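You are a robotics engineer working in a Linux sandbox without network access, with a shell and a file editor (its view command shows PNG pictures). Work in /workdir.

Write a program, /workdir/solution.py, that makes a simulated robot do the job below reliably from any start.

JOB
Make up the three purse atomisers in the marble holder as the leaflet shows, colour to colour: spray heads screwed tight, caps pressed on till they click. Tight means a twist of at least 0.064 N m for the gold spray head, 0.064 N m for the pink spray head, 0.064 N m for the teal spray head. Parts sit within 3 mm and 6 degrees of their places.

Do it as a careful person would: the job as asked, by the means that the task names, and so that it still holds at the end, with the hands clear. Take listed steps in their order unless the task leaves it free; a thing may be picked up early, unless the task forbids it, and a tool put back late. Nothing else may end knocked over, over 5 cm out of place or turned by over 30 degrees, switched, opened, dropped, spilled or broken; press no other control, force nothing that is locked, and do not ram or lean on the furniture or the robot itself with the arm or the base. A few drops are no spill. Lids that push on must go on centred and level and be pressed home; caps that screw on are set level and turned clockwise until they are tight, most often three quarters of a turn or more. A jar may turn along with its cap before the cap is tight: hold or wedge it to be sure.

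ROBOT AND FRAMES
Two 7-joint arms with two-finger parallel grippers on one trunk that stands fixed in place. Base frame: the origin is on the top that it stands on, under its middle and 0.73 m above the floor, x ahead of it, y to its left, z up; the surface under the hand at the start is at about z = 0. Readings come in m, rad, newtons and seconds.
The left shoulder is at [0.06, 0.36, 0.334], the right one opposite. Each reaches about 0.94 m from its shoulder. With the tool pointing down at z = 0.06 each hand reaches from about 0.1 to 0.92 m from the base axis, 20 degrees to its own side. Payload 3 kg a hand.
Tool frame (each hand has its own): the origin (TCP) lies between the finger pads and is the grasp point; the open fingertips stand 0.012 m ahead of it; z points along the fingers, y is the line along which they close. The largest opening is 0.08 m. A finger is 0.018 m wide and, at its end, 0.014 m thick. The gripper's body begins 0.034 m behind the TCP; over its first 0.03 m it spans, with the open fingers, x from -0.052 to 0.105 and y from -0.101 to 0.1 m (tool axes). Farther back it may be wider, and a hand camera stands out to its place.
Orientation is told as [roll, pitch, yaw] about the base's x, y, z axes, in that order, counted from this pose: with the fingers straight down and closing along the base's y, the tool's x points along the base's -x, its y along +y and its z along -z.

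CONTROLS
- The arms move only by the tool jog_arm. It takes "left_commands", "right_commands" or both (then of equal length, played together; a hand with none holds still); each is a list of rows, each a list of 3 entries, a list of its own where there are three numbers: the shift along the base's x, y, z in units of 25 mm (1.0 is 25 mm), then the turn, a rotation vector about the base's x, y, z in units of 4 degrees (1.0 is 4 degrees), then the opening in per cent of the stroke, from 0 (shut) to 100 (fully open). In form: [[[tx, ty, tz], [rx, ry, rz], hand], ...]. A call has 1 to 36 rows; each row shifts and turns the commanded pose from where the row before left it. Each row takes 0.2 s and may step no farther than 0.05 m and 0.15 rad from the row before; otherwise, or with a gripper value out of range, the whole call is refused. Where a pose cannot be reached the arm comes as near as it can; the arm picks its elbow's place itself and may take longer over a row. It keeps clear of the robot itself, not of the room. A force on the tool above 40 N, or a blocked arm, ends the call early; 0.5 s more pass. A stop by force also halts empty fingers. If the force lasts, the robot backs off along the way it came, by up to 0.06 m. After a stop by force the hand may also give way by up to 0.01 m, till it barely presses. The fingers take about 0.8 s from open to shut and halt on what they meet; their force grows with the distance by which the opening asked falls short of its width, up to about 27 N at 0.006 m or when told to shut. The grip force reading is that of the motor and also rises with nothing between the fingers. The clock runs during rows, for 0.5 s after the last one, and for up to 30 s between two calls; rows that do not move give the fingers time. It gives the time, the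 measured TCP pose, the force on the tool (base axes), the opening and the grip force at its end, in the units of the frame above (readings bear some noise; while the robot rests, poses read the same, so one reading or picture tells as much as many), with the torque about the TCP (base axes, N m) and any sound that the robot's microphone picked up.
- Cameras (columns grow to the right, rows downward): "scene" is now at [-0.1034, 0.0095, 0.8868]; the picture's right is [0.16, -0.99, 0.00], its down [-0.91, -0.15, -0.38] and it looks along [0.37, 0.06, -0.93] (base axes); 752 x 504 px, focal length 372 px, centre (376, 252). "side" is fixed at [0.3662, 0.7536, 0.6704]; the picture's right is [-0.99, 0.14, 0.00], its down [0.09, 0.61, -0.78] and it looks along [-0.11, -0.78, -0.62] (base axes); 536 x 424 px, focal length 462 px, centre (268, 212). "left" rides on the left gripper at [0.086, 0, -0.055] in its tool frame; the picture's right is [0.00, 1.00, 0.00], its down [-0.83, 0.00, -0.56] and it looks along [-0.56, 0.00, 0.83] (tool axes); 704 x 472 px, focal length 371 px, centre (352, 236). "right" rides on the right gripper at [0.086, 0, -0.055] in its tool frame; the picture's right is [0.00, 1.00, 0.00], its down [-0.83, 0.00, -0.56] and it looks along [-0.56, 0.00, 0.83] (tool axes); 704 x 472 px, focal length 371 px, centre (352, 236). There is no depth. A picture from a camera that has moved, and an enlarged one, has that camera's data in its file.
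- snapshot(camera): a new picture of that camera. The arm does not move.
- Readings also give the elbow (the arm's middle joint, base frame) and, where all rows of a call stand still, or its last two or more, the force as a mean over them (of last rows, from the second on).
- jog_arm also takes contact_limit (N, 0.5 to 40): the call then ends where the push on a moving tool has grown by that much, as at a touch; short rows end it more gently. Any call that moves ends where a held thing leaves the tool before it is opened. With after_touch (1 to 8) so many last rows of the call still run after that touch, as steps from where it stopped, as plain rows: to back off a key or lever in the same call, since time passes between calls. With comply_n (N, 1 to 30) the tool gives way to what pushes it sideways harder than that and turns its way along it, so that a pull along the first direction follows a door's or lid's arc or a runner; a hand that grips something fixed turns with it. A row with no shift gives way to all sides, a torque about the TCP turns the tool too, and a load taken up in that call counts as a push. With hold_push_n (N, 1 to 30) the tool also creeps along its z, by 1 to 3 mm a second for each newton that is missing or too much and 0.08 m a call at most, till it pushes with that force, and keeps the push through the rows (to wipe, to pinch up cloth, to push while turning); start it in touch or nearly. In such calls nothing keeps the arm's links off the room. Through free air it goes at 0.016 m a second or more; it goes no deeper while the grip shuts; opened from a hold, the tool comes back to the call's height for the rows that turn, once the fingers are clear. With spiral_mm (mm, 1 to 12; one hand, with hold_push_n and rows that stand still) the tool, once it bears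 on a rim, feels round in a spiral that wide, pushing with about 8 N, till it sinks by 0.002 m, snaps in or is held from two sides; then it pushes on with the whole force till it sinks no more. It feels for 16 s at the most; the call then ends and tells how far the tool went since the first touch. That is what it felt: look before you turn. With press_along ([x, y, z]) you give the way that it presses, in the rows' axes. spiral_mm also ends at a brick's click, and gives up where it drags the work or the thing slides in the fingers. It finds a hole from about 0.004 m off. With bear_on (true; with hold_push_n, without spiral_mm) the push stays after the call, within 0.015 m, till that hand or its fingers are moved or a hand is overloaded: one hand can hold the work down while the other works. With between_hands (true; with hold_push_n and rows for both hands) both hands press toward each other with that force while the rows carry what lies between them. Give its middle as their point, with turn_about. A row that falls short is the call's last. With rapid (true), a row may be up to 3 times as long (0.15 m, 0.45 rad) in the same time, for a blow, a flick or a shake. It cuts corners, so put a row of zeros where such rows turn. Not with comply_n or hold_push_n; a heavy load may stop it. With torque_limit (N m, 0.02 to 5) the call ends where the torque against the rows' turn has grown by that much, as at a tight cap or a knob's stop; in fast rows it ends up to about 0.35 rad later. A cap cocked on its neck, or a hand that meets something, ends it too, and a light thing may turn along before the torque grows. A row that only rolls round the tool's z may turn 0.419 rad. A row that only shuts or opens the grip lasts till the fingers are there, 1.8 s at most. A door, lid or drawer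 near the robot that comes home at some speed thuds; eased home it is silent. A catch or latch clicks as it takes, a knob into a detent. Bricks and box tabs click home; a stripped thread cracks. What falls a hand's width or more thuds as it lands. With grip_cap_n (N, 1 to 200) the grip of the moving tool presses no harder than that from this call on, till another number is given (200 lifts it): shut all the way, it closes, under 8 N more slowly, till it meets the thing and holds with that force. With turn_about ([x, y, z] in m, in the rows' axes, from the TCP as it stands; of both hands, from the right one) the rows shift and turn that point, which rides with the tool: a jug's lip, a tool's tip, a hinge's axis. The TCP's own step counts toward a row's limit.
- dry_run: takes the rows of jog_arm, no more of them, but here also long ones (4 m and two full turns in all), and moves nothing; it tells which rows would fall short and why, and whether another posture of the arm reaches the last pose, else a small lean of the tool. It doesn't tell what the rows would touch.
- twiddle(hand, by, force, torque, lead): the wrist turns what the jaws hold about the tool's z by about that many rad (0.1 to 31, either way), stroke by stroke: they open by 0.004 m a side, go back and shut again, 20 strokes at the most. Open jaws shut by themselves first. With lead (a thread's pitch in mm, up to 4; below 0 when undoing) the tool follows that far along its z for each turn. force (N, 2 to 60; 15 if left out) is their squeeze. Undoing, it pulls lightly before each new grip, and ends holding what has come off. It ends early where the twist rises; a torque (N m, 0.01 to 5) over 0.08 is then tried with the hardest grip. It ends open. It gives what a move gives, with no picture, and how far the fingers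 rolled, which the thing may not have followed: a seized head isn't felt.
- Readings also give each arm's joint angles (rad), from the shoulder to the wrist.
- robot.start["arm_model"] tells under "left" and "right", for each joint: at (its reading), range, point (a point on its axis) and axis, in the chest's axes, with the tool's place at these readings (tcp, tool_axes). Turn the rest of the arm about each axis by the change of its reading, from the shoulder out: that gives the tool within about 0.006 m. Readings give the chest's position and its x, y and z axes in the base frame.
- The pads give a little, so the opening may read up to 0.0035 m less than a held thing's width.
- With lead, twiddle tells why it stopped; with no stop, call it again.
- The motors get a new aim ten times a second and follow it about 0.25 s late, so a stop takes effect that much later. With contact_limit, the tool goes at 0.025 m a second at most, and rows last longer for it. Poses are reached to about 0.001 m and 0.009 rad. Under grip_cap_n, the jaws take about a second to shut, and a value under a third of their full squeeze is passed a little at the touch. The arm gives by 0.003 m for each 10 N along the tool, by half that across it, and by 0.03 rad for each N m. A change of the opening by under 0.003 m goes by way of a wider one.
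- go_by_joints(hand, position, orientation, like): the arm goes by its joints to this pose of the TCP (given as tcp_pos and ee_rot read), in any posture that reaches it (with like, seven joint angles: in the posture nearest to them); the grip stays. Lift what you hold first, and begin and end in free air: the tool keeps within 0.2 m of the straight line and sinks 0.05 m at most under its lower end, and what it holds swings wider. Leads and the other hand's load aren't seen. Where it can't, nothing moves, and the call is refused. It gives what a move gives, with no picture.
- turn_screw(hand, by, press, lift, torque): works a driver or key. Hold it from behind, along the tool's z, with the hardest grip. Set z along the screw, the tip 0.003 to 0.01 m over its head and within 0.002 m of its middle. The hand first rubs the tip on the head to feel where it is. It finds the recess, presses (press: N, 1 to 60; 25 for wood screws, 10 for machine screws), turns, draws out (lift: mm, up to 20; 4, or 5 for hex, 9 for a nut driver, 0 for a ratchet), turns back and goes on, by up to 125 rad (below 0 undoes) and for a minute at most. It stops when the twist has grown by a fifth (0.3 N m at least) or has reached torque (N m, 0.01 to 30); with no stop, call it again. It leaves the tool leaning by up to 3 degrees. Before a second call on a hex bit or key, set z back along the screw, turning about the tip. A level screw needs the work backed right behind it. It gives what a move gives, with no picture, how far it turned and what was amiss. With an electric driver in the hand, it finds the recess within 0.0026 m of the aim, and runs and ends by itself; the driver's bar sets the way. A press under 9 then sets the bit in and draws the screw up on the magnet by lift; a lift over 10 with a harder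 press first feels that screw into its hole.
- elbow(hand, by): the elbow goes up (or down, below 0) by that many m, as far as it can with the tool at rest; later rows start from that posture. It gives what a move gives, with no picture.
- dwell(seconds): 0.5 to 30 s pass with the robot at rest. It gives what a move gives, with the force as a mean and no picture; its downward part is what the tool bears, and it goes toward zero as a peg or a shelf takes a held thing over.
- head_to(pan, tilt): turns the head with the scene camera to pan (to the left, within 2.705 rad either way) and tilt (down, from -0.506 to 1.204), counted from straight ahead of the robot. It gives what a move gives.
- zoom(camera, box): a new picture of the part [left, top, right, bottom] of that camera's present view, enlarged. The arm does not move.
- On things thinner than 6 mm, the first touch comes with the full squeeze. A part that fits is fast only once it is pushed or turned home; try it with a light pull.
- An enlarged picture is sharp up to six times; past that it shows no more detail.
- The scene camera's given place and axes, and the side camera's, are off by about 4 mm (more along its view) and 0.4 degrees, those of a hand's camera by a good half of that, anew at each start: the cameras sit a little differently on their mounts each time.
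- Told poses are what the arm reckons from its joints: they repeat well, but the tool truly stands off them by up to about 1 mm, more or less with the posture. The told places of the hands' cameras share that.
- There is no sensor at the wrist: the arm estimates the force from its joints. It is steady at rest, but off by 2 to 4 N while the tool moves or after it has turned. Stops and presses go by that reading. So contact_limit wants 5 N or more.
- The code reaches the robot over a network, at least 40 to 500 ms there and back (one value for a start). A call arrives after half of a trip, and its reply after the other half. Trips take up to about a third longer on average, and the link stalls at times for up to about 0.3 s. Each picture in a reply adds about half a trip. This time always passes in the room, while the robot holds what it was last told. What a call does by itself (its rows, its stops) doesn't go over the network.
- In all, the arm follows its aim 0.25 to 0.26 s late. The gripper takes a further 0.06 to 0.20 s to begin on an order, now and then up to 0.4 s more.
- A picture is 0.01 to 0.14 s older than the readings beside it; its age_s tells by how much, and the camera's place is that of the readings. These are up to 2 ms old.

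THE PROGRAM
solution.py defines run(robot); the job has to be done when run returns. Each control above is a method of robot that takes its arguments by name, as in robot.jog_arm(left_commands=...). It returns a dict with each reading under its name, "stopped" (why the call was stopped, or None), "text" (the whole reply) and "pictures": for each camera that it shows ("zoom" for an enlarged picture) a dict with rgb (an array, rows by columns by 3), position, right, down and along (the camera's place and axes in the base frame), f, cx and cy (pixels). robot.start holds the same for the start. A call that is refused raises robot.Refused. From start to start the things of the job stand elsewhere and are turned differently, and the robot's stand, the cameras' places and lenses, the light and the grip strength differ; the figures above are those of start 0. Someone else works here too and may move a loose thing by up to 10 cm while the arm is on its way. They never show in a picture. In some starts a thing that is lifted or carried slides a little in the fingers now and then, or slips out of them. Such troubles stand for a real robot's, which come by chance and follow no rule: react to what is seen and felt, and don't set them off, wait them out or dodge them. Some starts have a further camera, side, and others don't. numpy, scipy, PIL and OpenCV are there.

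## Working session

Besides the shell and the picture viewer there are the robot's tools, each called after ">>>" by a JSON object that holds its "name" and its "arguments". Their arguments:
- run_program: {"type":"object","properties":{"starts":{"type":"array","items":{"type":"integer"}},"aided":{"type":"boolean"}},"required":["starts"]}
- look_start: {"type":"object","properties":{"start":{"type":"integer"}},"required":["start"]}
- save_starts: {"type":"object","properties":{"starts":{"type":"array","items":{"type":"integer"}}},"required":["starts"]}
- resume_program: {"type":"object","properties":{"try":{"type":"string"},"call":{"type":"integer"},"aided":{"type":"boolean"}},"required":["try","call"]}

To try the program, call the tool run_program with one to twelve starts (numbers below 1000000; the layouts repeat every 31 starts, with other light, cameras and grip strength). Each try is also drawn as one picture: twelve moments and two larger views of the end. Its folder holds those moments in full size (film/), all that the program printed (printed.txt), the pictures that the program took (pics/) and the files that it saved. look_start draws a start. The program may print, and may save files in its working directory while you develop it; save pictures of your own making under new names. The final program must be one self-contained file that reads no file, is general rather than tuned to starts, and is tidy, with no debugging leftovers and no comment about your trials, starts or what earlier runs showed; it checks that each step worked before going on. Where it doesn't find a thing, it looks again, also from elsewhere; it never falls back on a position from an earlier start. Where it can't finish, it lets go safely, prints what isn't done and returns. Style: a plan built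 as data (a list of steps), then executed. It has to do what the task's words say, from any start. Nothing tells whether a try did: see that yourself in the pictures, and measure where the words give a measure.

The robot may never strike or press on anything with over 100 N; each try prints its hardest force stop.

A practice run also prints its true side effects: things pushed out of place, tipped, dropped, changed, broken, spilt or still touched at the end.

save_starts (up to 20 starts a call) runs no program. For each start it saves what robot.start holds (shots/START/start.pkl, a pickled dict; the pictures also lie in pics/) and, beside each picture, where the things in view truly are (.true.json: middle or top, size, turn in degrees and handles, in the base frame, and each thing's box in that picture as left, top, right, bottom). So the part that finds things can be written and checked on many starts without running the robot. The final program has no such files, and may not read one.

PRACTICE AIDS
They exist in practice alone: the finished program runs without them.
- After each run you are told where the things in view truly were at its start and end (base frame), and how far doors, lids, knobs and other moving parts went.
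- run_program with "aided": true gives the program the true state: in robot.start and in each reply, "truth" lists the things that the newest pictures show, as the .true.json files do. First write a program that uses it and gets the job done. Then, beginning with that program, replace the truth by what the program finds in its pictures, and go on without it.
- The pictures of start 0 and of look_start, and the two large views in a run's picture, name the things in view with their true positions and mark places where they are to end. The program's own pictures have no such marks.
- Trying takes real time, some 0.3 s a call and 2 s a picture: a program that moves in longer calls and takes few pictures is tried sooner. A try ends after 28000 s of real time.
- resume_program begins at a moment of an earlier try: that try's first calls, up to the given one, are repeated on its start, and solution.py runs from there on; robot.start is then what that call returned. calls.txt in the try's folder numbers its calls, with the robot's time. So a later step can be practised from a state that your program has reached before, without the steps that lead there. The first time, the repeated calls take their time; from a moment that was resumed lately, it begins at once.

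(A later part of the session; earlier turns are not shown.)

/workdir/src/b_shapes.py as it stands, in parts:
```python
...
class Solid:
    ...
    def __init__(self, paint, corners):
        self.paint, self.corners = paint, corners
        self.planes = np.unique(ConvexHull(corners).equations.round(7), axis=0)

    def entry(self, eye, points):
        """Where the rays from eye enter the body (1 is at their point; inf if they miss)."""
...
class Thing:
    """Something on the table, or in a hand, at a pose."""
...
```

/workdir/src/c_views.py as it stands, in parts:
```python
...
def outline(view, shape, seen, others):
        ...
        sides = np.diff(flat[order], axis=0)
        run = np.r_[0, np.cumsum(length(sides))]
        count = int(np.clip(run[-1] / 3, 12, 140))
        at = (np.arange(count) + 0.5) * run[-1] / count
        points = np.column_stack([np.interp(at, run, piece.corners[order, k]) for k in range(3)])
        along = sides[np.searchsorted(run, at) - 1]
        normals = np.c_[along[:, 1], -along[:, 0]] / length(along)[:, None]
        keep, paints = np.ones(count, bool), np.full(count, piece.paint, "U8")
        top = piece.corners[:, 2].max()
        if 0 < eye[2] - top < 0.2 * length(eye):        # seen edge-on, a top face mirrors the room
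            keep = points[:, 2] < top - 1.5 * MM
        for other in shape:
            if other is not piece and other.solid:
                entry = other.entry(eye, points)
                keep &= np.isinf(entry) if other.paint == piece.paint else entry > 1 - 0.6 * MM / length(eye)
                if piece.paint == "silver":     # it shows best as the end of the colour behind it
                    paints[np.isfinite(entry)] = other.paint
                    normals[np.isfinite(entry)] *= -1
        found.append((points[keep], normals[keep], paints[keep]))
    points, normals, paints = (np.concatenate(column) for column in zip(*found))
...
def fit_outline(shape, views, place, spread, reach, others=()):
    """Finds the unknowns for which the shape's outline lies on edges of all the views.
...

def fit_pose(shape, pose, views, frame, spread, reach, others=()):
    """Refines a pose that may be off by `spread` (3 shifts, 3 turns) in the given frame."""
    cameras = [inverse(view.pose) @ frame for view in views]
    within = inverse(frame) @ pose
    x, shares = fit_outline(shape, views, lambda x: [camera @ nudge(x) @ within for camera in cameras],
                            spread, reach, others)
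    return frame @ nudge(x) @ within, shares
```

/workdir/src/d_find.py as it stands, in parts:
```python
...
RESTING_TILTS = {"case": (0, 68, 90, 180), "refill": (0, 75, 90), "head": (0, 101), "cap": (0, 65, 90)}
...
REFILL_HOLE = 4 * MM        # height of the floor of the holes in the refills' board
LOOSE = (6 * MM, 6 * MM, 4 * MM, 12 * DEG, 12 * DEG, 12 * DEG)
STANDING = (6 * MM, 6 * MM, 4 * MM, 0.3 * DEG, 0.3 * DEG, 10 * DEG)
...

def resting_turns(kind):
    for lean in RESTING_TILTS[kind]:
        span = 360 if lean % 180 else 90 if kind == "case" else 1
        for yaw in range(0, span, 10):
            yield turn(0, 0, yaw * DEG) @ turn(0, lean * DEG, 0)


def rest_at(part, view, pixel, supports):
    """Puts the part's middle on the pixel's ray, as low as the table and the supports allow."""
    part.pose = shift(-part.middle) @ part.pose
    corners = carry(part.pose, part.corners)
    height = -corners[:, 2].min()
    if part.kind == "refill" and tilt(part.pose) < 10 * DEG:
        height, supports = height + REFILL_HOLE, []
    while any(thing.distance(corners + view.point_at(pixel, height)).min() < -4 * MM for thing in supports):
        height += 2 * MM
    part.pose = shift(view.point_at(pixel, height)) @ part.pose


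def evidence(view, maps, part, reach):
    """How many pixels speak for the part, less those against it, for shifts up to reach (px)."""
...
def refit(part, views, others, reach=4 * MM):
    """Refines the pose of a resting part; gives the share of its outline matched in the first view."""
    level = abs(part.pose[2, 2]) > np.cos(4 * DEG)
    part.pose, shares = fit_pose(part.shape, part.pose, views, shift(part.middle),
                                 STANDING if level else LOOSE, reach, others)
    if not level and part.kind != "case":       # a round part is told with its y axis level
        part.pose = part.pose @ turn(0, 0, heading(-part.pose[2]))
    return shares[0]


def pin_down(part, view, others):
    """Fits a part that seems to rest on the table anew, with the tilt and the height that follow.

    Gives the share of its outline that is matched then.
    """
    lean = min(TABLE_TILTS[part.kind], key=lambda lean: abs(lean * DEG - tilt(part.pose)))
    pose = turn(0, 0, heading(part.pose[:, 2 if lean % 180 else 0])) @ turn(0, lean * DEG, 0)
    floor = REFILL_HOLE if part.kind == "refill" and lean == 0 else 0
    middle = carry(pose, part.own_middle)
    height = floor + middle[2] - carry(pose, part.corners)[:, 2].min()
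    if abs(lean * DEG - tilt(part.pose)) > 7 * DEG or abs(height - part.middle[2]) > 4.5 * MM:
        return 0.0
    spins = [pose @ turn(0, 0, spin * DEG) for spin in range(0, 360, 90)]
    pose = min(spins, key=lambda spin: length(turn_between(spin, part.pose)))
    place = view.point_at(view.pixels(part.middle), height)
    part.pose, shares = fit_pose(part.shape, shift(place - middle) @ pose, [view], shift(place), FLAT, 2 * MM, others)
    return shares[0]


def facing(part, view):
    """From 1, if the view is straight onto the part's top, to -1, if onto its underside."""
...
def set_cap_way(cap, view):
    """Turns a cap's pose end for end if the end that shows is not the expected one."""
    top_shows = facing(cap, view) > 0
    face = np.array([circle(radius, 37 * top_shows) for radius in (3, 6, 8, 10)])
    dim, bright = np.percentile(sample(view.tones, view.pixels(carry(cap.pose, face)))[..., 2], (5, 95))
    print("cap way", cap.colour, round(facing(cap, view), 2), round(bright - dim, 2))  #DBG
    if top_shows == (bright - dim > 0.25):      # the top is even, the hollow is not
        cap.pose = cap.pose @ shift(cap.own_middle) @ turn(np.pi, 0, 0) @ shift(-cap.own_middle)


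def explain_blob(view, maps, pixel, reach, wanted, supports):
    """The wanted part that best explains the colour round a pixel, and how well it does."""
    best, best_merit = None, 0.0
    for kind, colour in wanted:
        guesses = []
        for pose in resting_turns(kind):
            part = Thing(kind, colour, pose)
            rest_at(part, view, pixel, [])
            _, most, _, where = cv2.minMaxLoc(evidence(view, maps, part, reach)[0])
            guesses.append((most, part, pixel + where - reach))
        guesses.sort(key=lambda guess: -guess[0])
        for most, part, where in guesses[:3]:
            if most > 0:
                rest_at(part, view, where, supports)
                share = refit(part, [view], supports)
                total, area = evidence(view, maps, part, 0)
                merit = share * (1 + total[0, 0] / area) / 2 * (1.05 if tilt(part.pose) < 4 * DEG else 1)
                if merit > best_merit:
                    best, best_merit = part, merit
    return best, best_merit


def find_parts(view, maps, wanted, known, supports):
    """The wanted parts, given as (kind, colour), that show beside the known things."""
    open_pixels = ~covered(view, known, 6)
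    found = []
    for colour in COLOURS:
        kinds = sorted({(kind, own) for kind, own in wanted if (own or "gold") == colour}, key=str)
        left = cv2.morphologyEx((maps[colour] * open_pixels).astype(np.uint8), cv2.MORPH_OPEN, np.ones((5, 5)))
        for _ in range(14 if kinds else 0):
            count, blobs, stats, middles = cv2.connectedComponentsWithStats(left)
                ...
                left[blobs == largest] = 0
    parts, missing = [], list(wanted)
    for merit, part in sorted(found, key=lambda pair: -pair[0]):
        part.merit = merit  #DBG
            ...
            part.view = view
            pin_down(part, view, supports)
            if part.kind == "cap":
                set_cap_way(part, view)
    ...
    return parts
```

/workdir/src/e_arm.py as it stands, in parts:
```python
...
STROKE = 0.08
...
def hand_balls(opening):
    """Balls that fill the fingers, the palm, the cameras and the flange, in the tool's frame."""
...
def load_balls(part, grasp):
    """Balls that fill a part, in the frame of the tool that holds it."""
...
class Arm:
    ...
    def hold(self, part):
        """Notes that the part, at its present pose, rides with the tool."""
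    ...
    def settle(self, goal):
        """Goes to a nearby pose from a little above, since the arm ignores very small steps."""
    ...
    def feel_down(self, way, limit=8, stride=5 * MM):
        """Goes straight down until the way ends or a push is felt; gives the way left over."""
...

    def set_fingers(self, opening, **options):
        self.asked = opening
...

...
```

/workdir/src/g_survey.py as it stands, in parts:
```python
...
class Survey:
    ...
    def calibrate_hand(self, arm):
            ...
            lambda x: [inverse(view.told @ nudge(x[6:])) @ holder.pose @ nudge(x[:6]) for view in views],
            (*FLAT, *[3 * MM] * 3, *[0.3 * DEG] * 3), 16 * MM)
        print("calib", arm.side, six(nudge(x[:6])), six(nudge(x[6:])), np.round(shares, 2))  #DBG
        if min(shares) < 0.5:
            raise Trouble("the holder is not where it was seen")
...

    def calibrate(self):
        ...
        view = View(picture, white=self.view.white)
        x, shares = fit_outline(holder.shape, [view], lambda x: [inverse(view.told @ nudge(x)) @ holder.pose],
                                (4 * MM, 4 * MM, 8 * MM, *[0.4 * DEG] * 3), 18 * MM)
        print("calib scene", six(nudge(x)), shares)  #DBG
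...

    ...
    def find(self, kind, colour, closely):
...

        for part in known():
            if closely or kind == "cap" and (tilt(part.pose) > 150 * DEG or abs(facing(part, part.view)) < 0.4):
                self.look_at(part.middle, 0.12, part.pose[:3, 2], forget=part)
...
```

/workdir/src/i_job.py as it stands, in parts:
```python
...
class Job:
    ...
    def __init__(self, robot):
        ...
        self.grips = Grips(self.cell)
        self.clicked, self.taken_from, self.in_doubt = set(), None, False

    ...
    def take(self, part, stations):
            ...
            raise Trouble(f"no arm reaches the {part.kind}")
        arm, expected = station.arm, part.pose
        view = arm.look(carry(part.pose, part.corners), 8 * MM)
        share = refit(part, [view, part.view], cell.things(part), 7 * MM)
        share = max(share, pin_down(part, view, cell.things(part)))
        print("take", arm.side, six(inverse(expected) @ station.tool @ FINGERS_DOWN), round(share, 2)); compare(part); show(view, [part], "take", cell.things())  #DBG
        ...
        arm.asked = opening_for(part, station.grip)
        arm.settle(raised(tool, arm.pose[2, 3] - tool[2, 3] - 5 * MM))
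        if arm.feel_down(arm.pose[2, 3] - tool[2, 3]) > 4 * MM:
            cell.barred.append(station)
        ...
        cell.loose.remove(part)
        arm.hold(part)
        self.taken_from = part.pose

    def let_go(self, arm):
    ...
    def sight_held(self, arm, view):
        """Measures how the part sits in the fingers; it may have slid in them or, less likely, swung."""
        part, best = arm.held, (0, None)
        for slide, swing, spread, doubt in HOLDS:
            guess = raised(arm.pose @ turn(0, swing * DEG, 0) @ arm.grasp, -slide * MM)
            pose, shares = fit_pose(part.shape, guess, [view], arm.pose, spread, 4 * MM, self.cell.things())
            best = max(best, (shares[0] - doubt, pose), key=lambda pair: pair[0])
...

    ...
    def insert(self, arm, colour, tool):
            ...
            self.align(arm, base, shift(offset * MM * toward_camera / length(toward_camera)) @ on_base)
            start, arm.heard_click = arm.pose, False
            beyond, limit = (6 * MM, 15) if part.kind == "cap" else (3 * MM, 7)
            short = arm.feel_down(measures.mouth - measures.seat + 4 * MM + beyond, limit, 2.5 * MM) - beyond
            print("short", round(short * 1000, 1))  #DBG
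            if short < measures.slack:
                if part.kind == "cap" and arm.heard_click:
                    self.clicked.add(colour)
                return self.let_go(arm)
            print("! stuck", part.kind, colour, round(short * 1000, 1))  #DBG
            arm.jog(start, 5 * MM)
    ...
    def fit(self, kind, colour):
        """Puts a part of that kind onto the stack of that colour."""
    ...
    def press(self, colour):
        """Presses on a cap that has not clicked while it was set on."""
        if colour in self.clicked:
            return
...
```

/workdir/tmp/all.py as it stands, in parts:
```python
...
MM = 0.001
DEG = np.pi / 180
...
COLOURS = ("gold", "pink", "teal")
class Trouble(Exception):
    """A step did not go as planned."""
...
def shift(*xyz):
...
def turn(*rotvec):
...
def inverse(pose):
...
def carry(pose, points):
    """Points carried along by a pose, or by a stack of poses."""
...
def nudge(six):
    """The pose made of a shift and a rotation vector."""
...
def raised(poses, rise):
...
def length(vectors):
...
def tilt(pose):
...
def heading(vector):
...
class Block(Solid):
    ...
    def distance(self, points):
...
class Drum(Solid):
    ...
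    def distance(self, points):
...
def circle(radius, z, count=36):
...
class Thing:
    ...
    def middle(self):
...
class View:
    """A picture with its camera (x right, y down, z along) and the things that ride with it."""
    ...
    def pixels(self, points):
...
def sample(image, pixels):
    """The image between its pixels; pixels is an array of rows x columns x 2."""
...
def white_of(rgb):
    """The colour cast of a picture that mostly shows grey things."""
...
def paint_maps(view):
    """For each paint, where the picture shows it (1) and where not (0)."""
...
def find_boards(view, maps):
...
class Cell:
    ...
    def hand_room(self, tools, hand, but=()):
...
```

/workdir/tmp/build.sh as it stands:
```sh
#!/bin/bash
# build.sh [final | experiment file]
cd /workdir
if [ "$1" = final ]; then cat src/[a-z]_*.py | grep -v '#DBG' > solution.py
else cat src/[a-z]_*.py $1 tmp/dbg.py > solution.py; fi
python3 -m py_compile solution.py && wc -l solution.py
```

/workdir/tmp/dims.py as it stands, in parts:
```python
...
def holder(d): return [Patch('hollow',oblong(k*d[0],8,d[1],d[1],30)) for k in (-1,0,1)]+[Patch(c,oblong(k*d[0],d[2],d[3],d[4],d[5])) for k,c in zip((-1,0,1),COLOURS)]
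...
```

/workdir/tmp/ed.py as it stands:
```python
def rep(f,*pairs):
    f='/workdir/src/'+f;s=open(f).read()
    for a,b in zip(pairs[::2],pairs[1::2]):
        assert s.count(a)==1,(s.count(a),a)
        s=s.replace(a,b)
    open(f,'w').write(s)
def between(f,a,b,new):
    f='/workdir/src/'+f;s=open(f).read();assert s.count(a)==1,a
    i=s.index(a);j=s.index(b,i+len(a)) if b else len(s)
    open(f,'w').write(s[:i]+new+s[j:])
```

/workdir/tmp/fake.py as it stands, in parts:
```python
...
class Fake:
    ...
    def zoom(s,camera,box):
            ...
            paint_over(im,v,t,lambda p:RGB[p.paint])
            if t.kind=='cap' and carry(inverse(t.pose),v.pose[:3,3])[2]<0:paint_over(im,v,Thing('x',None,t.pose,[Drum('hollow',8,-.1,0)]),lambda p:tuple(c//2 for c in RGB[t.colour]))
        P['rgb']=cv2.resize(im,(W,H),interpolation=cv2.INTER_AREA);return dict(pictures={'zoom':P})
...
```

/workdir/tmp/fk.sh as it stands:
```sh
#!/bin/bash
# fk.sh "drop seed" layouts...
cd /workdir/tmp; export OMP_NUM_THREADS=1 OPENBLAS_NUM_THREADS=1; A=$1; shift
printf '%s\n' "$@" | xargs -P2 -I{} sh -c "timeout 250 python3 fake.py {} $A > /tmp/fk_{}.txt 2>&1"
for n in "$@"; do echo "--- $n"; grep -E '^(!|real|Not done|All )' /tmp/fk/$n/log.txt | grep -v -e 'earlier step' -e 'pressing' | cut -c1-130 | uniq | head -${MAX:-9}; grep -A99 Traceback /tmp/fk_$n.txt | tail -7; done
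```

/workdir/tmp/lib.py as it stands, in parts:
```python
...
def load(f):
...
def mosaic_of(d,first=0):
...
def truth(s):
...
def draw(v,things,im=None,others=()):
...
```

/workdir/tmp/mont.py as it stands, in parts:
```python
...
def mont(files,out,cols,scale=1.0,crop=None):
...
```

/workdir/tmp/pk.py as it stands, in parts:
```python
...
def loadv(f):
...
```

View /tmp/m.png

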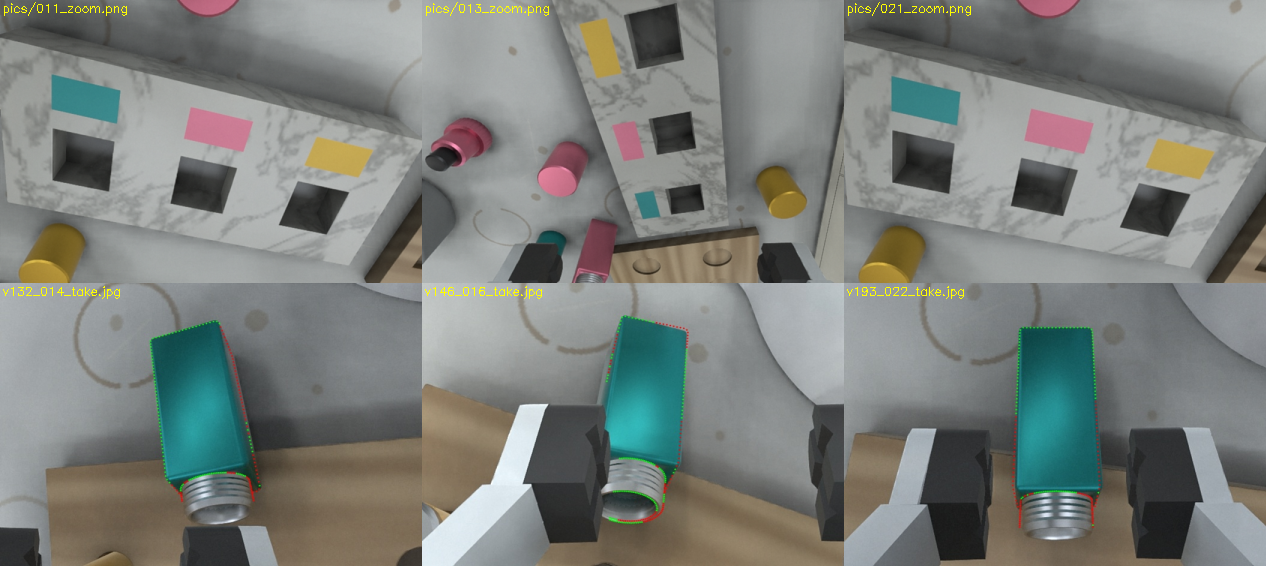

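```bash
cd /workdir && cat tmp/t2.py; cd tmp && python3 - <<'E'
from ed import *
rep('b_shapes.py','''.round(7), axis=0)
''','''.round(7), axis=0)
        self.faces = self.planes[np.abs(self.planes[:, :3]).max(axis=1) > 0.999]       # the large flat ones
''')
rep('c_views.py','''        top = piece.corners[:, 2].max()
        if 0 < eye[2] - top < 0.2 * length(eye):        # seen edge-on, a top face mirrors the room
            keep = points[:, 2] < top - 1.5 * MM
''','''        for face in piece.faces if piece.solid else ():
            if 0 < face[:3] @ eye + face[3] < 0.2 * length(eye):        # seen edge-on, it mirrors the room
                keep &= points @ face[:3] + face[3] < -1.5 * MM
''')
rep('d_find.py','LOOSE = (6 * MM, 6 * MM, 4 * MM, 12 * DEG, 12 * DEG, 12 * DEG)','LEANING = (6 * MM, 6 * MM, 4 * MM, 0.3 * DEG, 6 * DEG, 12 * DEG)')
between('d_find.py','def resting_turns(','def rest_at(','')
between('d_find.py','    level = abs(part.pose[2, 2])','def pin_down','''    standing = abs(part.pose[2, 2]) > np.cos(4 * DEG)
    frame = shift(part.middle) @ turn(0, 0, heading(part.pose[:, 2]))
    part.pose, shares = fit_pose(part.shape, part.pose, views, frame, STANDING if standing else LEANING, reach, others)
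    return shares[0]


''')
between('d_find.py','def explain_blob(','def find_parts(','''def explain_blob(view, maps, pixel, reach, wanted, supports):
    """The wanted part that best explains the colour round a pixel, and how well it does."""
    best, best_merit = None, 0.0
    for kind, colour, lean in [(*key, lean) for key in wanted for lean in RESTING_TILTS[key[0]]]:
        guesses = []
        for yaw in range(0, 360 if lean % 180 else 90 if kind == "case" else 1, 10):
            part = Thing(kind, colour, turn(0, 0, yaw * DEG) @ turn(0, lean * DEG, 0))
            rest_at(part, view, pixel, [])
            _, most, _, where = cv2.minMaxLoc(evidence(view, maps, part, reach)[0])
            guesses.append((most, part, pixel + where - reach))
        guesses.sort(key=lambda guess: -guess[0])
        for most, part, where in guesses[:2]:
            if most > 0:
                rest_at(part, view, where, supports)
                share = refit(part, [view], supports)
                share = pin_down(part, view, supports) or 0.88 * share
                total, area = evidence(view, maps, part, 0)
                merit = share * (1 + total[0, 0] / area) / 2 * (1.05 if lean == 0 else 1)
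                if merit > best_merit:
                    best, best_merit = part, merit
    return best, best_merit


''')
rep('d_find.py','''            pin_down(part, view, supports)
            if part.kind''','''            if part.kind''')
E
cd ..; time python3 tmp/t2.py 2>&1 | grep -v "cap way" | tail -40
```

```text
from lib import *
ims=[]
for s in (0,1,8,9,11,19,20,22):
    t0=time.time()
    p=mosaic_of(f'runs/006_start{s}');v=View(p,white=white_of(p['rgb']));maps=paint_maps(v)
    lf=find_leaflet(v,maps)
    hide=covered(v,[lf],0)
    maps={k:m*~hide for k,m in maps.items()}
    h=find_holder(v,maps,[]);B=find_boards(v,maps);t1=time.time()
    h.pose,sh=fit_pose(h.shape,h.pose,[v],shift(h.middle),FLAT,4*MM)
    labels=Thing('labels',None,h.pose,[Block(None,(x-15,x+15),(-32,-16),(29,30)) for x,_ in SOCKETS.values()])
    wanted=[(k,c) for k in('case','head','cap') for c in COLOURS]+[('refill',None)]*3
    P=find_parts(v,maps,wanted,[labels],[h,*B])
    T=truth(s);th=[x for x in T if 'holder' in x['name']][0];off=h.middle-th['centre']
    tl=[x for x in T if 'leaf' in x['name']][0]
    print(s,'t %.1f %.1f'%(t1-t0,time.time()-t1),len(P),len(B),'off',off*1000,np.array(sh),'leaf',((carry(lf.pose,[0,0.0965,0.133])-off-tl['centre'])*1000).round(),round(heading(lf.pose[:,0])/DEG-tl['yaw'],1))
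    o=''
    for q in P:
        c=[x for x in T if q.kind in x['name'].split() and (q.colour or 'perfume') in x['name']];x=min(c,key=lambda x:length(q.middle-x['centre']))
        e=(q.middle-off-x['centre'])*1000
        o+=f" {(q.colour or ' ')[0]}{q.kind}:{q.merit:.2f},{length(e):.0f}mm"+(f",T{tilt(q.pose)/DEG:.0f}/{x['tilt']} h{heading(q.pose[:,2])/DEG:.0f}" if x['tilt'] or tilt(q.pose)>3*DEG else '')+(f",y{(heading(q.pose[:,0])/DEG-x['yaw']+45)%90-45:.0f}" if q.kind=='case' else '')
    print(o)
    if s in(0,22): ims.append(draw(v,[lf,h,*B,*P])[150:900,450:1800])
mont(ims,'tmp/a.png',1,0.8)
0 t 2.1 9.8 12 2 off [9.402 3.238 0.019] [1.] leaf [ 7.  2. -0.] 0.0
 phead:0.99,2mm pcap:0.99,2mm tcap:0.93,1mm tcase:0.88,1mm,y1 thead:0.88,2mm ghead:0.86,1mm,T101/100 h176 gcap:0.85,2mm pcase:0.83,2mm,y-1 gcase:0.68,1mm,y-0  refill:0.64,2mm  refill:0.54,1mm  refill:0.51,1mm
1 t 2.0 8.2 12 2 off [ 4.55  -5.554 -0.016] [1.] leaf [7. 3. 0.] 0.7
 thead:0.96,0mm pcap:0.95,1mm,T90/90 h-60 phead:0.95,1mm ghead:0.90,0mm pcase:0.88,1mm,y2 gcap:0.87,1mm tcap:0.83,1mm tcase:0.75,2mm,y-0 gcase:0.70,0mm,y2  refill:0.67,1mm  refill:0.59,1mm  refill:0.55,1mm
8 t 1.8 7.9 12 2 off [0.002 1.479 0.003] [1.] leaf [ 9.  1. -0.] 0.2
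 pcap:1.00,1mm phead:0.98,1mm gcap:0.95,1mm tcap:0.95,1mm ghead:0.92,1mm thead:0.88,1mm pcase:0.84,0mm,y-1  refill:0.79,1mm  refill:0.74,1mm gcase:0.73,0mm,y1  refill:0.72,0mm tcase:0.68,0mm,y-3
9 t 1.9 8.5 11 2 off [ 9.773 -2.741  0.018] [1.] leaf [ 9.  2. -0.] 0.0
 pcap:1.00,1mm phead:0.96,0mm gcap:0.96,2mm tcap:0.95,2mm,T90/90 h123 ghead:0.94,3mm pcase:0.91,1mm,y-1  refill:0.76,1mm  refill:0.73,1mm tcase:0.71,1mm,y-0  refill:0.70,1mm gcase:0.60,1mm,y-1
11 t 1.8 9.0 12 2 off [ 4.122 -1.944 -0.004] [1.] leaf [9. 2. 0.] 0.2
 pcap:0.99,1mm phead:0.97,1mm thead:0.97,2mm gcap:0.94,1mm ghead:0.91,1mm tcap:0.83,8mm,T109/90 h1 pcase:0.80,1mm,y-0  refill:0.74,1mm gcase:0.73,1mm,y-1  refill:0.66,1mm  refill:0.61,1mm tcase:0.60,0mm,y1
19 t 1.9 7.9 11 2 off [ 5.8   -1.577  0.012] [1.] leaf [10.  3. -0.] 0.3
 pcap:0.99,2mm tcap:0.94,2mm ghead:0.92,1mm,T101/101 h-62 gcap:0.91,1mm thead:0.90,1mm phead:0.90,1mm gcase:0.83,2mm,y-1  refill:0.69,1mm tcase:0.65,1mm,y-4  refill:0.64,2mm  refill:0.55,2mm
extra cap gold 0.7312354738239288 [0.192 0.132 0.015]
extra cap gold 0.48816769444525826 [0.182 0.114 0.022]
20 t 1.8 9.3 11 2 off [ 0.734 -1.794  0.008] [1.] leaf [11.  1. -0.] 0.5
 phead:0.98,1mm gcap:0.95,2mm ghead:0.92,2mm tcap:0.90,1mm thead:0.89,2mm pcase:0.79,3mm,y-2  refill:0.77,2mm tcase:0.69,1mm,y-2  refill:0.66,3mm  refill:0.66,3mm pcap:0.47,3mm,T180/0 h175
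extra cap teal 0.6466175018966146 [0.148 0.252 0.021]
22 t 1.4 7.5 10 2 off [-1.396 -0.615 -0.016] [0.986] leaf [6. 1. 0.] 0.3
 pcap:0.95,1mm thead:0.93,4mm gcap:0.92,1mm phead:0.89,2mm ghead:0.89,3mm tcap:0.80,2mm pcase:0.79,2mm,y0  refill:0.60,2mm  refill:0.56,2mm  refill:0.53,4mm
real	1m23.492s
user	1m22.097s
sys	0m1.280s
```

```bash
cd /workdir/tmp && cat > t14.py <<'E'
# candidates for one blob: t14.py run006start kind colour
from lib import *
import lib
ims=[]
for s,kind,colour in ((20,'case','gold'),(22,'case','teal'),(11,'cap','teal')):
    p=mosaic_of(f'../runs/006_start{s}');v=View(p,white=white_of(p['rgb']));maps=paint_maps(v);B=find_boards(v,maps)
    x=[x for x in truth(s) if kind in x['name'].split() and colour in x['name']][0];pixel=v.pixels(np.array(x['centre']));reach=30
    for k in (kind,'cap')[:1+(kind!='cap')]:
      for lean in RESTING_TILTS[k]:
        G=[]
        for yaw in range(0,360 if lean%180 else 90 if k=='case' else 1,10):
            part=Thing(k,colour,turn(0,0,yaw*DEG)@turn(0,lean*DEG,0));rest_at(part,v,pixel,[])
            _,most,_,where=cv2.minMaxLoc(evidence(v,maps,part,reach)[0]);G.append((most,part,pixel+where-reach))
        G.sort(key=lambda g:-g[0])
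        for n,(most,part,where) in enumerate(G[:2]):
            rest_at(part,v,where,B);s1=refit(part,[v],B);t=tilt(part.pose)/DEG;z=part.middle[2];s2=pin_down(part,v,B);tot,area=evidence(v,maps,part,0)
            if lean%180: print(s,k,lean,int(most),f'{s1:.2f} t{t:.0f} z{z*1000:.0f} h{heading(part.pose[:,2])/DEG:.0f} {s2:.2f}',int(tot[0,0]),area)
            if k==kind and lean%180 and n==0: a,b=pixel.astype(int);ims.append(cv2.resize(draw(v,[part])[b-90:b+90,a-90:a+90],None,fx=2,fy=2))
mont(ims,'/tmp/m.png',3,1)
E
python3 t14.py
```

```text
20 case 68 2414 0.73 t67 z25 h67 0.00 2433 3823
20 case 68 2323 0.53 t71 z26 h-121 0.00 2451 3451
20 case 90 2839 0.87 t92 z14 h-116 0.77 2899 3706
20 case 90 2726 0.84 t92 z14 h-116 0.77 2900 3707
20 cap 65 2141 0.58 t66 z22 h-118 0.00 2075 2179
20 cap 65 2030 0.66 t65 z21 h71 0.00 2009 2097
20 cap 90 1994 0.72 t90 z16 h65 0.75 1986 2080
20 cap 90 1981 0.67 t91 z15 h-115 0.66 1953 2087
22 case 68 3150 0.82 t64 z24 h7 0.00 3086 4015
22 case 68 2808 0.80 t64 z24 h7 0.00 3075 4028
22 case 90 2946 0.53 t87 z26 h13 0.00 2926 4097
22 case 90 2831 0.53 t88 z26 h13 0.00 2951 4078
22 cap 65 2258 0.46 t65 z21 h-160 0.00 2255 2287
22 cap 65 2113 0.44 t65 z21 h-160 0.00 2264 2292
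22 cap 90 2213 0.56 t89 z19 h14 0.57 2241 2273
22 cap 90 2208 0.57 t91 z20 h-166 0.00 2272 2300
11 cap 65 2313 0.96 t71 z22 h-179 0.00 2370 2640
11 cap 65 2175 0.86 t71 z22 h-178 0.00 2360 2644
11 cap 90 2365 0.84 t90 z14 h-172 0.83 2371 2705
11 cap 90 2343 0.88 t91 z14 h8 0.84 2362 2712
```

View /tmp/m.png

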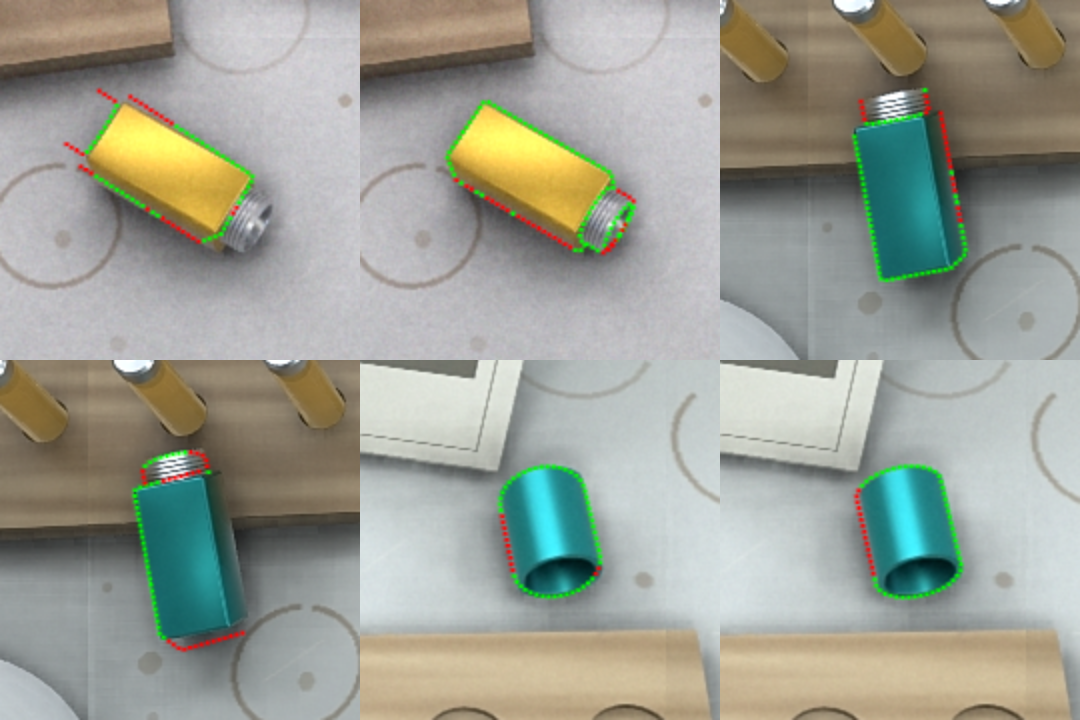

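```bash
cd /workdir/tmp && python3 - <<'E'
from ed import *
between('d_find.py','def explain_blob(','def find_parts(','''def explain_blob(view, maps, pixel, reach, wanted, supports):
    """The wanted part that best explains the colour round a pixel, and how well it does."""
    guesses = []
    for kind, colour, lean in [(*key, lean) for key in wanted for lean in RESTING_TILTS[key[0]]]:
        turned = []
        for yaw in range(0, 360 if lean % 180 else 90 if kind == "case" else 1, 10):
            part = Thing(kind, colour, turn(0, 0, yaw * DEG) @ turn(0, lean * DEG, 0))
            rest_at(part, view, pixel, [])
            _, most, _, where = cv2.minMaxLoc(evidence(view, maps, part, reach)[0])
            turned.append((most, part, pixel + where - reach))
        guesses += sorted(turned, key=lambda guess: -guess[0])[:2]
    strongest = max(1, *(most for most, _, _ in guesses))
    best, best_merit = None, 0.0
    for most, part, where in guesses:
        if most > 0.5 * strongest:
            rest_at(part, view, where, supports)
            share = refit(part, [view], supports)
            filling = load_balls(part, part.pose)
            propped = any((thing.distance(filling[:, :3]) - filling[:, 3]).min() < 2 * MM for thing in supports)
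            share = pin_down(part, view, supports) or share * (0.95 if propped else 0.7)
            total, area = evidence(view, maps, part, 0)
            merit = share * (1 + total[0, 0] / area) / 2 * np.sqrt(most / strongest)
            merit *= 1.05 if tilt(part.pose) < 4 * DEG else 1
            if merit > best_merit:
                best, best_merit = part, merit
    return best, best_merit


''')
rep('g_survey.py','''        x, shares = fit_outline(
            holder.shape, views,''','''        x, shares = fit_from_afar(
            holder.shape, views,''','*[0.3 * DEG] * 3), 16 * MM)','*[0.3 * DEG] * 3))',
'''fit_outline(holder.shape, [view], lambda x: [inverse(view.told @ nudge(x)) @ holder.pose],
                                (4 * MM, 4 * MM, 8 * MM, *[0.4 * DEG] * 3), 18 * MM)''','''fit_from_afar(holder.shape, [view], lambda x: [inverse(view.told @ nudge(x)) @ holder.pose],
                                  (4 * MM, 4 * MM, 8 * MM, *[0.4 * DEG] * 3))''','if min(shares) < 0.5','if min(shares) < 0.6',
'''            if closely or kind == "cap" and (tilt(part.pose) > 150 * DEG or abs(facing(part, part.view)) < 0.4):''','''            if closely or kind == "cap" and tilt(part.pose) > 10 * DEG:''')
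rep('c_views.py','def fit_pose(','''def fit_from_afar(shape, views, place, spread):
    """The best of several fits that search more and more widely for the edges."""
    fits = [fit_outline(shape, views, place, spread, reach * MM) for reach in (5, 9, 14, 20)]
    return max(fits, key=lambda fit: min(fit[1]))


def fit_pose(''')
rep('i_job.py','''        arm, expected = station.arm, part.pose
''','''        arm, expected = station.arm, part.pose
        if cell.hand_room(arm.pose, hand_balls(STROKE)) > 3 * MM:
            arm.set_fingers(STROKE)
''','''        arm.settle(raised(tool, arm.pose[2, 3] - tool[2, 3] - 5 * MM))
''','''        if cell.hand_room(tool, hand_balls(arm.asked), [part]) < 0:
            raise Trouble(f"the {part.kind} lies otherwise than it seemed")
        arm.settle(raised(tool, arm.pose[2, 3] - tool[2, 3] - 5 * MM))
''','''        arm.hold(part)
        self.taken_from = part.pose
''','''        self.taken_from, closing = part.pose, arm.pose[:3, 1]
        if abs(closing @ part.pose[:3, 2]) < 0.1:       # the fingers have centred it
            part.pose = shift(closing * (closing @ (arm.pose[:3, 3] - part.middle))) @ part.pose
        arm.hold(part)
''','''        part, best = arm.held, (0, None)
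''','''        part, best = arm.held, (0, None)
        plumb = arm.pose @ turn(0, np.arctan2(-arm.pose[2, 0], -arm.pose[2, 2]), 0)
''','[view], arm.pose, spread, 4 * MM','[view], plumb, spread, 4 * MM')
between('i_job.py','            start, arm.heard_click = arm.pose, False','            print("! stuck"','''            start, arm.heard_click = arm.pose, False
            short = arm.sink(measures.mouth - measures.seat + 4 * MM)
            print("short", round(short * 1000, 1))  #DBG
            if short < measures.slack:
                if part.kind == "cap":
                    arm.feel_down(short + 6 * MM, 15, 2 * MM)
                    self.clicked[colour] = arm.heard_click
                return self.let_go(arm)
''')
rep('i_job.py','self.clicked, self.taken_from, self.in_doubt = set(), None, False','''self.clicked = dict.fromkeys(COLOURS, False)
        self.taken_from, self.in_doubt = None, False''','if colour in self.clicked:','if self.clicked[colour]:')
rep('e_arm.py','    def set_fingers(','''    def sink(self, depth):
        """Lowers a held part gently, going on after a touch while it sinks; gives the depth left."""
        while depth > 1.5 * MM:
            before, depth = depth, self.feel_down(depth + 3 * MM, 7, 2.5 * MM) - 3 * MM
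            if before - depth < 1.5 * MM:
                break
        return depth

    def set_fingers(''')
E
cd ..; time python3 tmp/t2.py 2>&1 | grep -v "cap way" | sed 's/ [a-z ]*:[01]\.[0-9]*,[0-3]mm\(,y-\?[0-4]\)\?\( \|$\)/ ./g;s/[a-z]*:[01]\.[0-9]*,[0-3]mm\(,y-\?[0-4]\)\?\( \|$\)/ ./g'; grep -h -e "contact_limit': 15" -e "^short" runs/015_start2/log.txt | tail -6 | sed 's/stopped in row \([0-9]*\).*tool got/row \1/' | cut -c1-250
```

```text
0 t 2.2 8.6 12 2 off [9.402 3.238 0.019] [1.] leaf [ 7.  2. -0.] 0.0
 . .. ..ghead:0.86,1mm,T101/100 h176 . .. . . .
1 t 2.2 6.7 12 2 off [ 4.55  -5.554 -0.016] [1.] leaf [7. 3. 0.] 0.7
 . .pcap:0.95,1mm,T90/90 h-60 . .. .. .. . .
8 t 1.6 6.7 12 2 off [0.002 1.479 0.003] [1.] leaf [ 9.  1. -0.] 0.2
 . .. .. .. . . .. .
9 t 1.8 7.3 11 2 off [ 9.773 -2.741  0.018] [1.] leaf [ 9.  2. -0.] 0.0
 . ..tcap:0.95,2mm,T90/90 h123 . .. . .. .
11 t 1.7 7.7 12 2 off [ 4.122 -1.944 -0.004] [1.] leaf [9. 2. 0.] 0.2
 . .. .. .tcap:0.78,1mm,T90/90 h8 . .. . .
19 t 1.7 6.5 11 2 off [ 5.8   -1.577  0.012] [1.] leaf [10.  3. -0.] 0.3
 . .ghead:0.92,1mm,T101/101 h-62 . .. .. .. .
20 t 2.1 6.5 12 2 off [ 0.734 -1.794  0.008] [1.] leaf [11.  1. -0.] 0.5
 . .. .. ..gcase:0.69,2mm,T90/90 h-116,y34 . . .pcap:0.47,3mm,T180/0 h175
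22 t 1.4 6.6 11 2 off [-1.396 -0.615 -0.016] [0.986] leaf [6. 1. 0.] 0.3
 .thead:0.93,4mm . .. ..tcase:0.68,3mm,T64/68 h7,y8 . . refill:0.53,4mm
    #377 t923.7 jog_arm l {'contact_limit': 15} p[301.8  -9.  107.3] F[0.2, -0.1, 1.5] M[0.28, 0.04, 0.08] o29.2 g30.9 ['heard: snap', "row 19"]
short 0.0
    #400 t963.6 jog_arm l {'contact_limit': 15} p[364.7 -11.  105.9] F[-0.4, 0.1, 1.1] M[0.17, -0.06, 0.07] o28.9 g31.5 ['heard: snap', "row 19"]
short 0.2
    #420 t999.7 jog_arm l {'contact_limit': 15} p[426.7 -12.5 106.6] F[1.1, 0.0, 1.3] M[0.21, 0.09, 0.1] o29.6 g31.2 ['heard: snap', "row 19"]
short 0.3
real	1m11.804s
user	1m10.797s
sys	0m1.029s
```

```bash
cd /workdir/tmp && cat > t15.py <<'E'
from pk import *
seen=set()
for f in sorted(glob.glob('/workdir/runs/01[2-9]_*/*over.pkl')+glob.glob('/workdir/runs/01[2-9]_*/*search.pkl')):
    d=pickle.load(open(f,'rb'));C=[t for t in d['things'] if t[0]=='cap' and t[2][2,2]<.9]
    C=[t for t in C if (key:=(f.split('/')[3],f[-8:],tuple((carry(t[2],[0,0,.0185])*30).round()))) not in seen and not seen.add(key)]
    if not C: continue
    v,T,o,tr=loadv(f)
    for c in C:
        c=Thing(*c);pin_down(c,v,[]);top=facing(c,v)>0;r=[]
        for R in((3,6,8,10),(2,5,8),(2,4,6)):
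            face=np.array([circle(x,37*top) for x in R]);a,b=np.percentile(sample(v.tones,v.pixels(carry(c.pose,face)))[...,2],(5,95));r.append(round(float(b-a),2))
        print(f[14:],c.colour,round(tilt(c.pose)/DEG),round(facing(c,v),2),r)
E
python3 t15.py
```

```text
012_start9/v029_001_over.pkl teal 90 0.47 [0.1, 0.07, 0.04]
014_start1/v043_001_over.pkl pink 90 -0.44 [0.89, 0.77, 0.55]
014_start1/v096_008_search.pkl pink 90 -0.7 [0.0, 0.0, 0.0]
014_start9/v029_001_over.pkl teal 90 0.47 [0.1, 0.07, 0.04]
014_start9/v106_011_over.pkl teal 106 -0.71 [0.59, 0.46, 0.29]
014_start9/v125_013_search.pkl teal 90 0.88 [0.0, 0.0, 0.0]
014_start9/v195_019_search.pkl teal 107 -0.97 [0.0, 0.0, 0.0]
015_start1/v026_001_over.pkl pink 90 -0.44 [0.91, 0.77, 0.54]
015_start1/v350_052_over.pkl pink 90 0.51 [0.09, 0.06, 0.04]
015_start9/v029_001_over.pkl teal 106 -0.71 [0.59, 0.46, 0.31]
015_start9/v473_078_over.pkl teal 90 0.18 [0.14, 0.11, 0.08]
015_start9/v476_079_search.pkl teal 90 -0.5 [1.37, 1.15, 0.99]
```

```bash
cd /workdir/tmp && python3 - <<'E'
from ed import *
rep('d_find.py','(3, 6, 8, 10)','(2, 5, 7)','bright - dim > 0.25','bright - dim > 0.33')
rep('g_survey.py','''            if closely or kind == "cap" and tilt(part.pose) > 10 * DEG:''','''            plain = min(tilt(part.pose), abs(tilt(part.pose) - 90 * DEG)) < 4 * DEG
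            if closely or kind == "cap" and not (plain and abs(facing(part, part.view)) > 0.4):''')
E
./fk.sh "0 0" 21 22 11 15 19 23; ./build.sh
```

```text
--- 21
! moving gold head 101 to 101 lean -90
All three atomisers are made up.
real 47 cpu 47
--- 22
! moving None refill 0 to 0 lean 0
! slid refill [ 0.46  2.42 -3.32  0.3  -0.06  0.01]
! slid refill [ 0.19  2.23 -3.46  0.2  -0.05 -0.  ]
! slid refill [ 1.32  1.89 -3.44  0.15 -0.17 -0.  ]
All three atomisers are made up.
real 73 cpu 72
--- 11
! 332 fit the cap of the teal atomiser the cap is not seen at its seat
! searching [('cap', 'teal')]
! look at [0.3 0.  0. ] True
! look at [ 0.3 -0.2  0. ] True
! look at [0.3 0.2 0. ] True
! look at [ 0.3  -0.38  0.  ] True
! look at [0.3  0.38 0.  ] True
! look at [0.1 0.  0. ] True
! look at [ 0.1 -0.2  0. ] True
--- 15
! 292 fit the cap of the teal atomiser no grip is found on the cap
! 299 fit the cap of the teal atomiser no grip is found on the cap
! look at [ 0.38 -0.18  0.02] True
! 318 fit the cap of the teal atomiser the head is not where it was seen
! 328 fit the cap of the teal atomiser the head is not where it was seen
! look at [ 0.18 -0.1   0.02] True
! 360 fit the cap of the teal atomiser the head is not where it was seen
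! 370 fit the cap of the teal atomiser the head is not where it was seen
! look at [ 0.18 -0.1   0.02] True
--- 19
! FAKE falls short
! moving gold head 101 to 101 lean -90
! 301 fit the cap of the pink atomiser no grip is found on the cap
! 306 fit the cap of the pink atomiser no grip is found on the cap
! look at [ 0.14 -0.25  0.02] True
! 313 fit the cap of the pink atomiser no grip is found on the cap
! 318 fit the cap of the pink atomiser no grip is found on the cap
! look at [ 0.14 -0.25  0.02] True
! 325 fit the cap of the pink atomiser no grip is found on the cap
--- 23
All three atomisers are made up.
real 35 cpu 35
1800 solution.py
```

```bash
cd /workdir/tmp && sed -i "s/Drum('hollow',8,-.1,0)/Drum('hollow',5,-.1,0)/" fake.py; grep -m3 -e "teal cap at" -e "cap way teal" /tmp/fk/15/log.txt; grep -m3 -e "pink cap at" -e "cap way pink" /tmp/fk/19/log.txt; grep -B8 -m1 "head is not where" /tmp/fk/15/log.txt | cut -c1-150; python3 - <<'E'
from lib import *
for n in (15,19):
    print(n,{(x['name'],tuple(x['centre']),x['tilt']) for x in truth(n) if ' cap' in x['name'] or 'head' in x['name'] or 'cap board' in x['name']})
E
```

```text
cap way teal 0.86 0.0
  1.04 teal cap at [ 377.3 -184.    18.5] tilt 0.0 | err [ 5.3 -2.  -9.5] true tilt 0 yaw 113.0
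cap way teal 0.86 0.0
cap way pink 0.93 0.0
  1.05 pink cap at [ 142.1 -252.9   18.5] tilt 0.0 | err [0.1 0.1 0. ] true tilt 0 yaw 147.0
cap way pink 0.93 0.0
    #313 t0 jog_arm l {'grip_cap_n': 200} p[ 371.95 -182.23   36.04] F0 M0 o20.0 g0 ['']
    #314 t0 jog_arm l {} p[ 371.95 -182.23  168.5 ] F0 M0 o20.0 g0 ['']
    #315 t0 go_by_joints l {} p[434.5  -76.81 168.5 ] F0 M0 o20.0 g0 ['']
    #317 t0 jog_arm l {'contact_limit': 8} p[434.5  -76.81 157.5 ] F0 M0 o20.0 g0 ['']
held 1.0 0 0 [ 0.06  0.19  0.45 -0.02 -0.05  0.01]
base [np.float64(0.08550363380978253)]
   teal cap at [434.5 -76.6 149.5] tilt 0.1 | err [-0. -0. -0.] true tilt 0 yaw 128.73632935450624
   teal head at [431.1 -76.8  90.2] tilt 0.0 | err [20.4  0.6  0. ] true tilt 0 yaw -136.51453173651518
! 318 fit the cap of the teal atomiser the head is not where it was seen
15 {('teal atomiser cap', (0.372, -0.182, 0.028), 0), ('cap board', (0.335, -0.238, 0.006), 0), ('gold spray head', (0.376, -0.378, 0.022), 0), ('pink atomiser cap', (0.153, -0.247, 0.019), 0), ('gold atomiser cap', (0.216, -0.071, 0.019), 0), ('pink spray head', (0.238, 0.075, 0.022), 0), ('teal spray head', (0.144, -0.102, 0.022), 0)}
19 {('gold atomiser cap', (0.152, -0.125, 0.019), 0), ('teal spray head', (0.099, -0.091, 0.022), 0), ('pink atomiser cap', (0.142, -0.253, 0.019), 0), ('pink spray head', (0.145, 0.016, 0.022), 0), ('teal atomiser cap', (0.214, -0.325, 0.019), 0), ('gold spray head', (0.039, -0.155, 0.013), 101), ('cap board', (0.26, -0.185, 0.006), 0)}
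```

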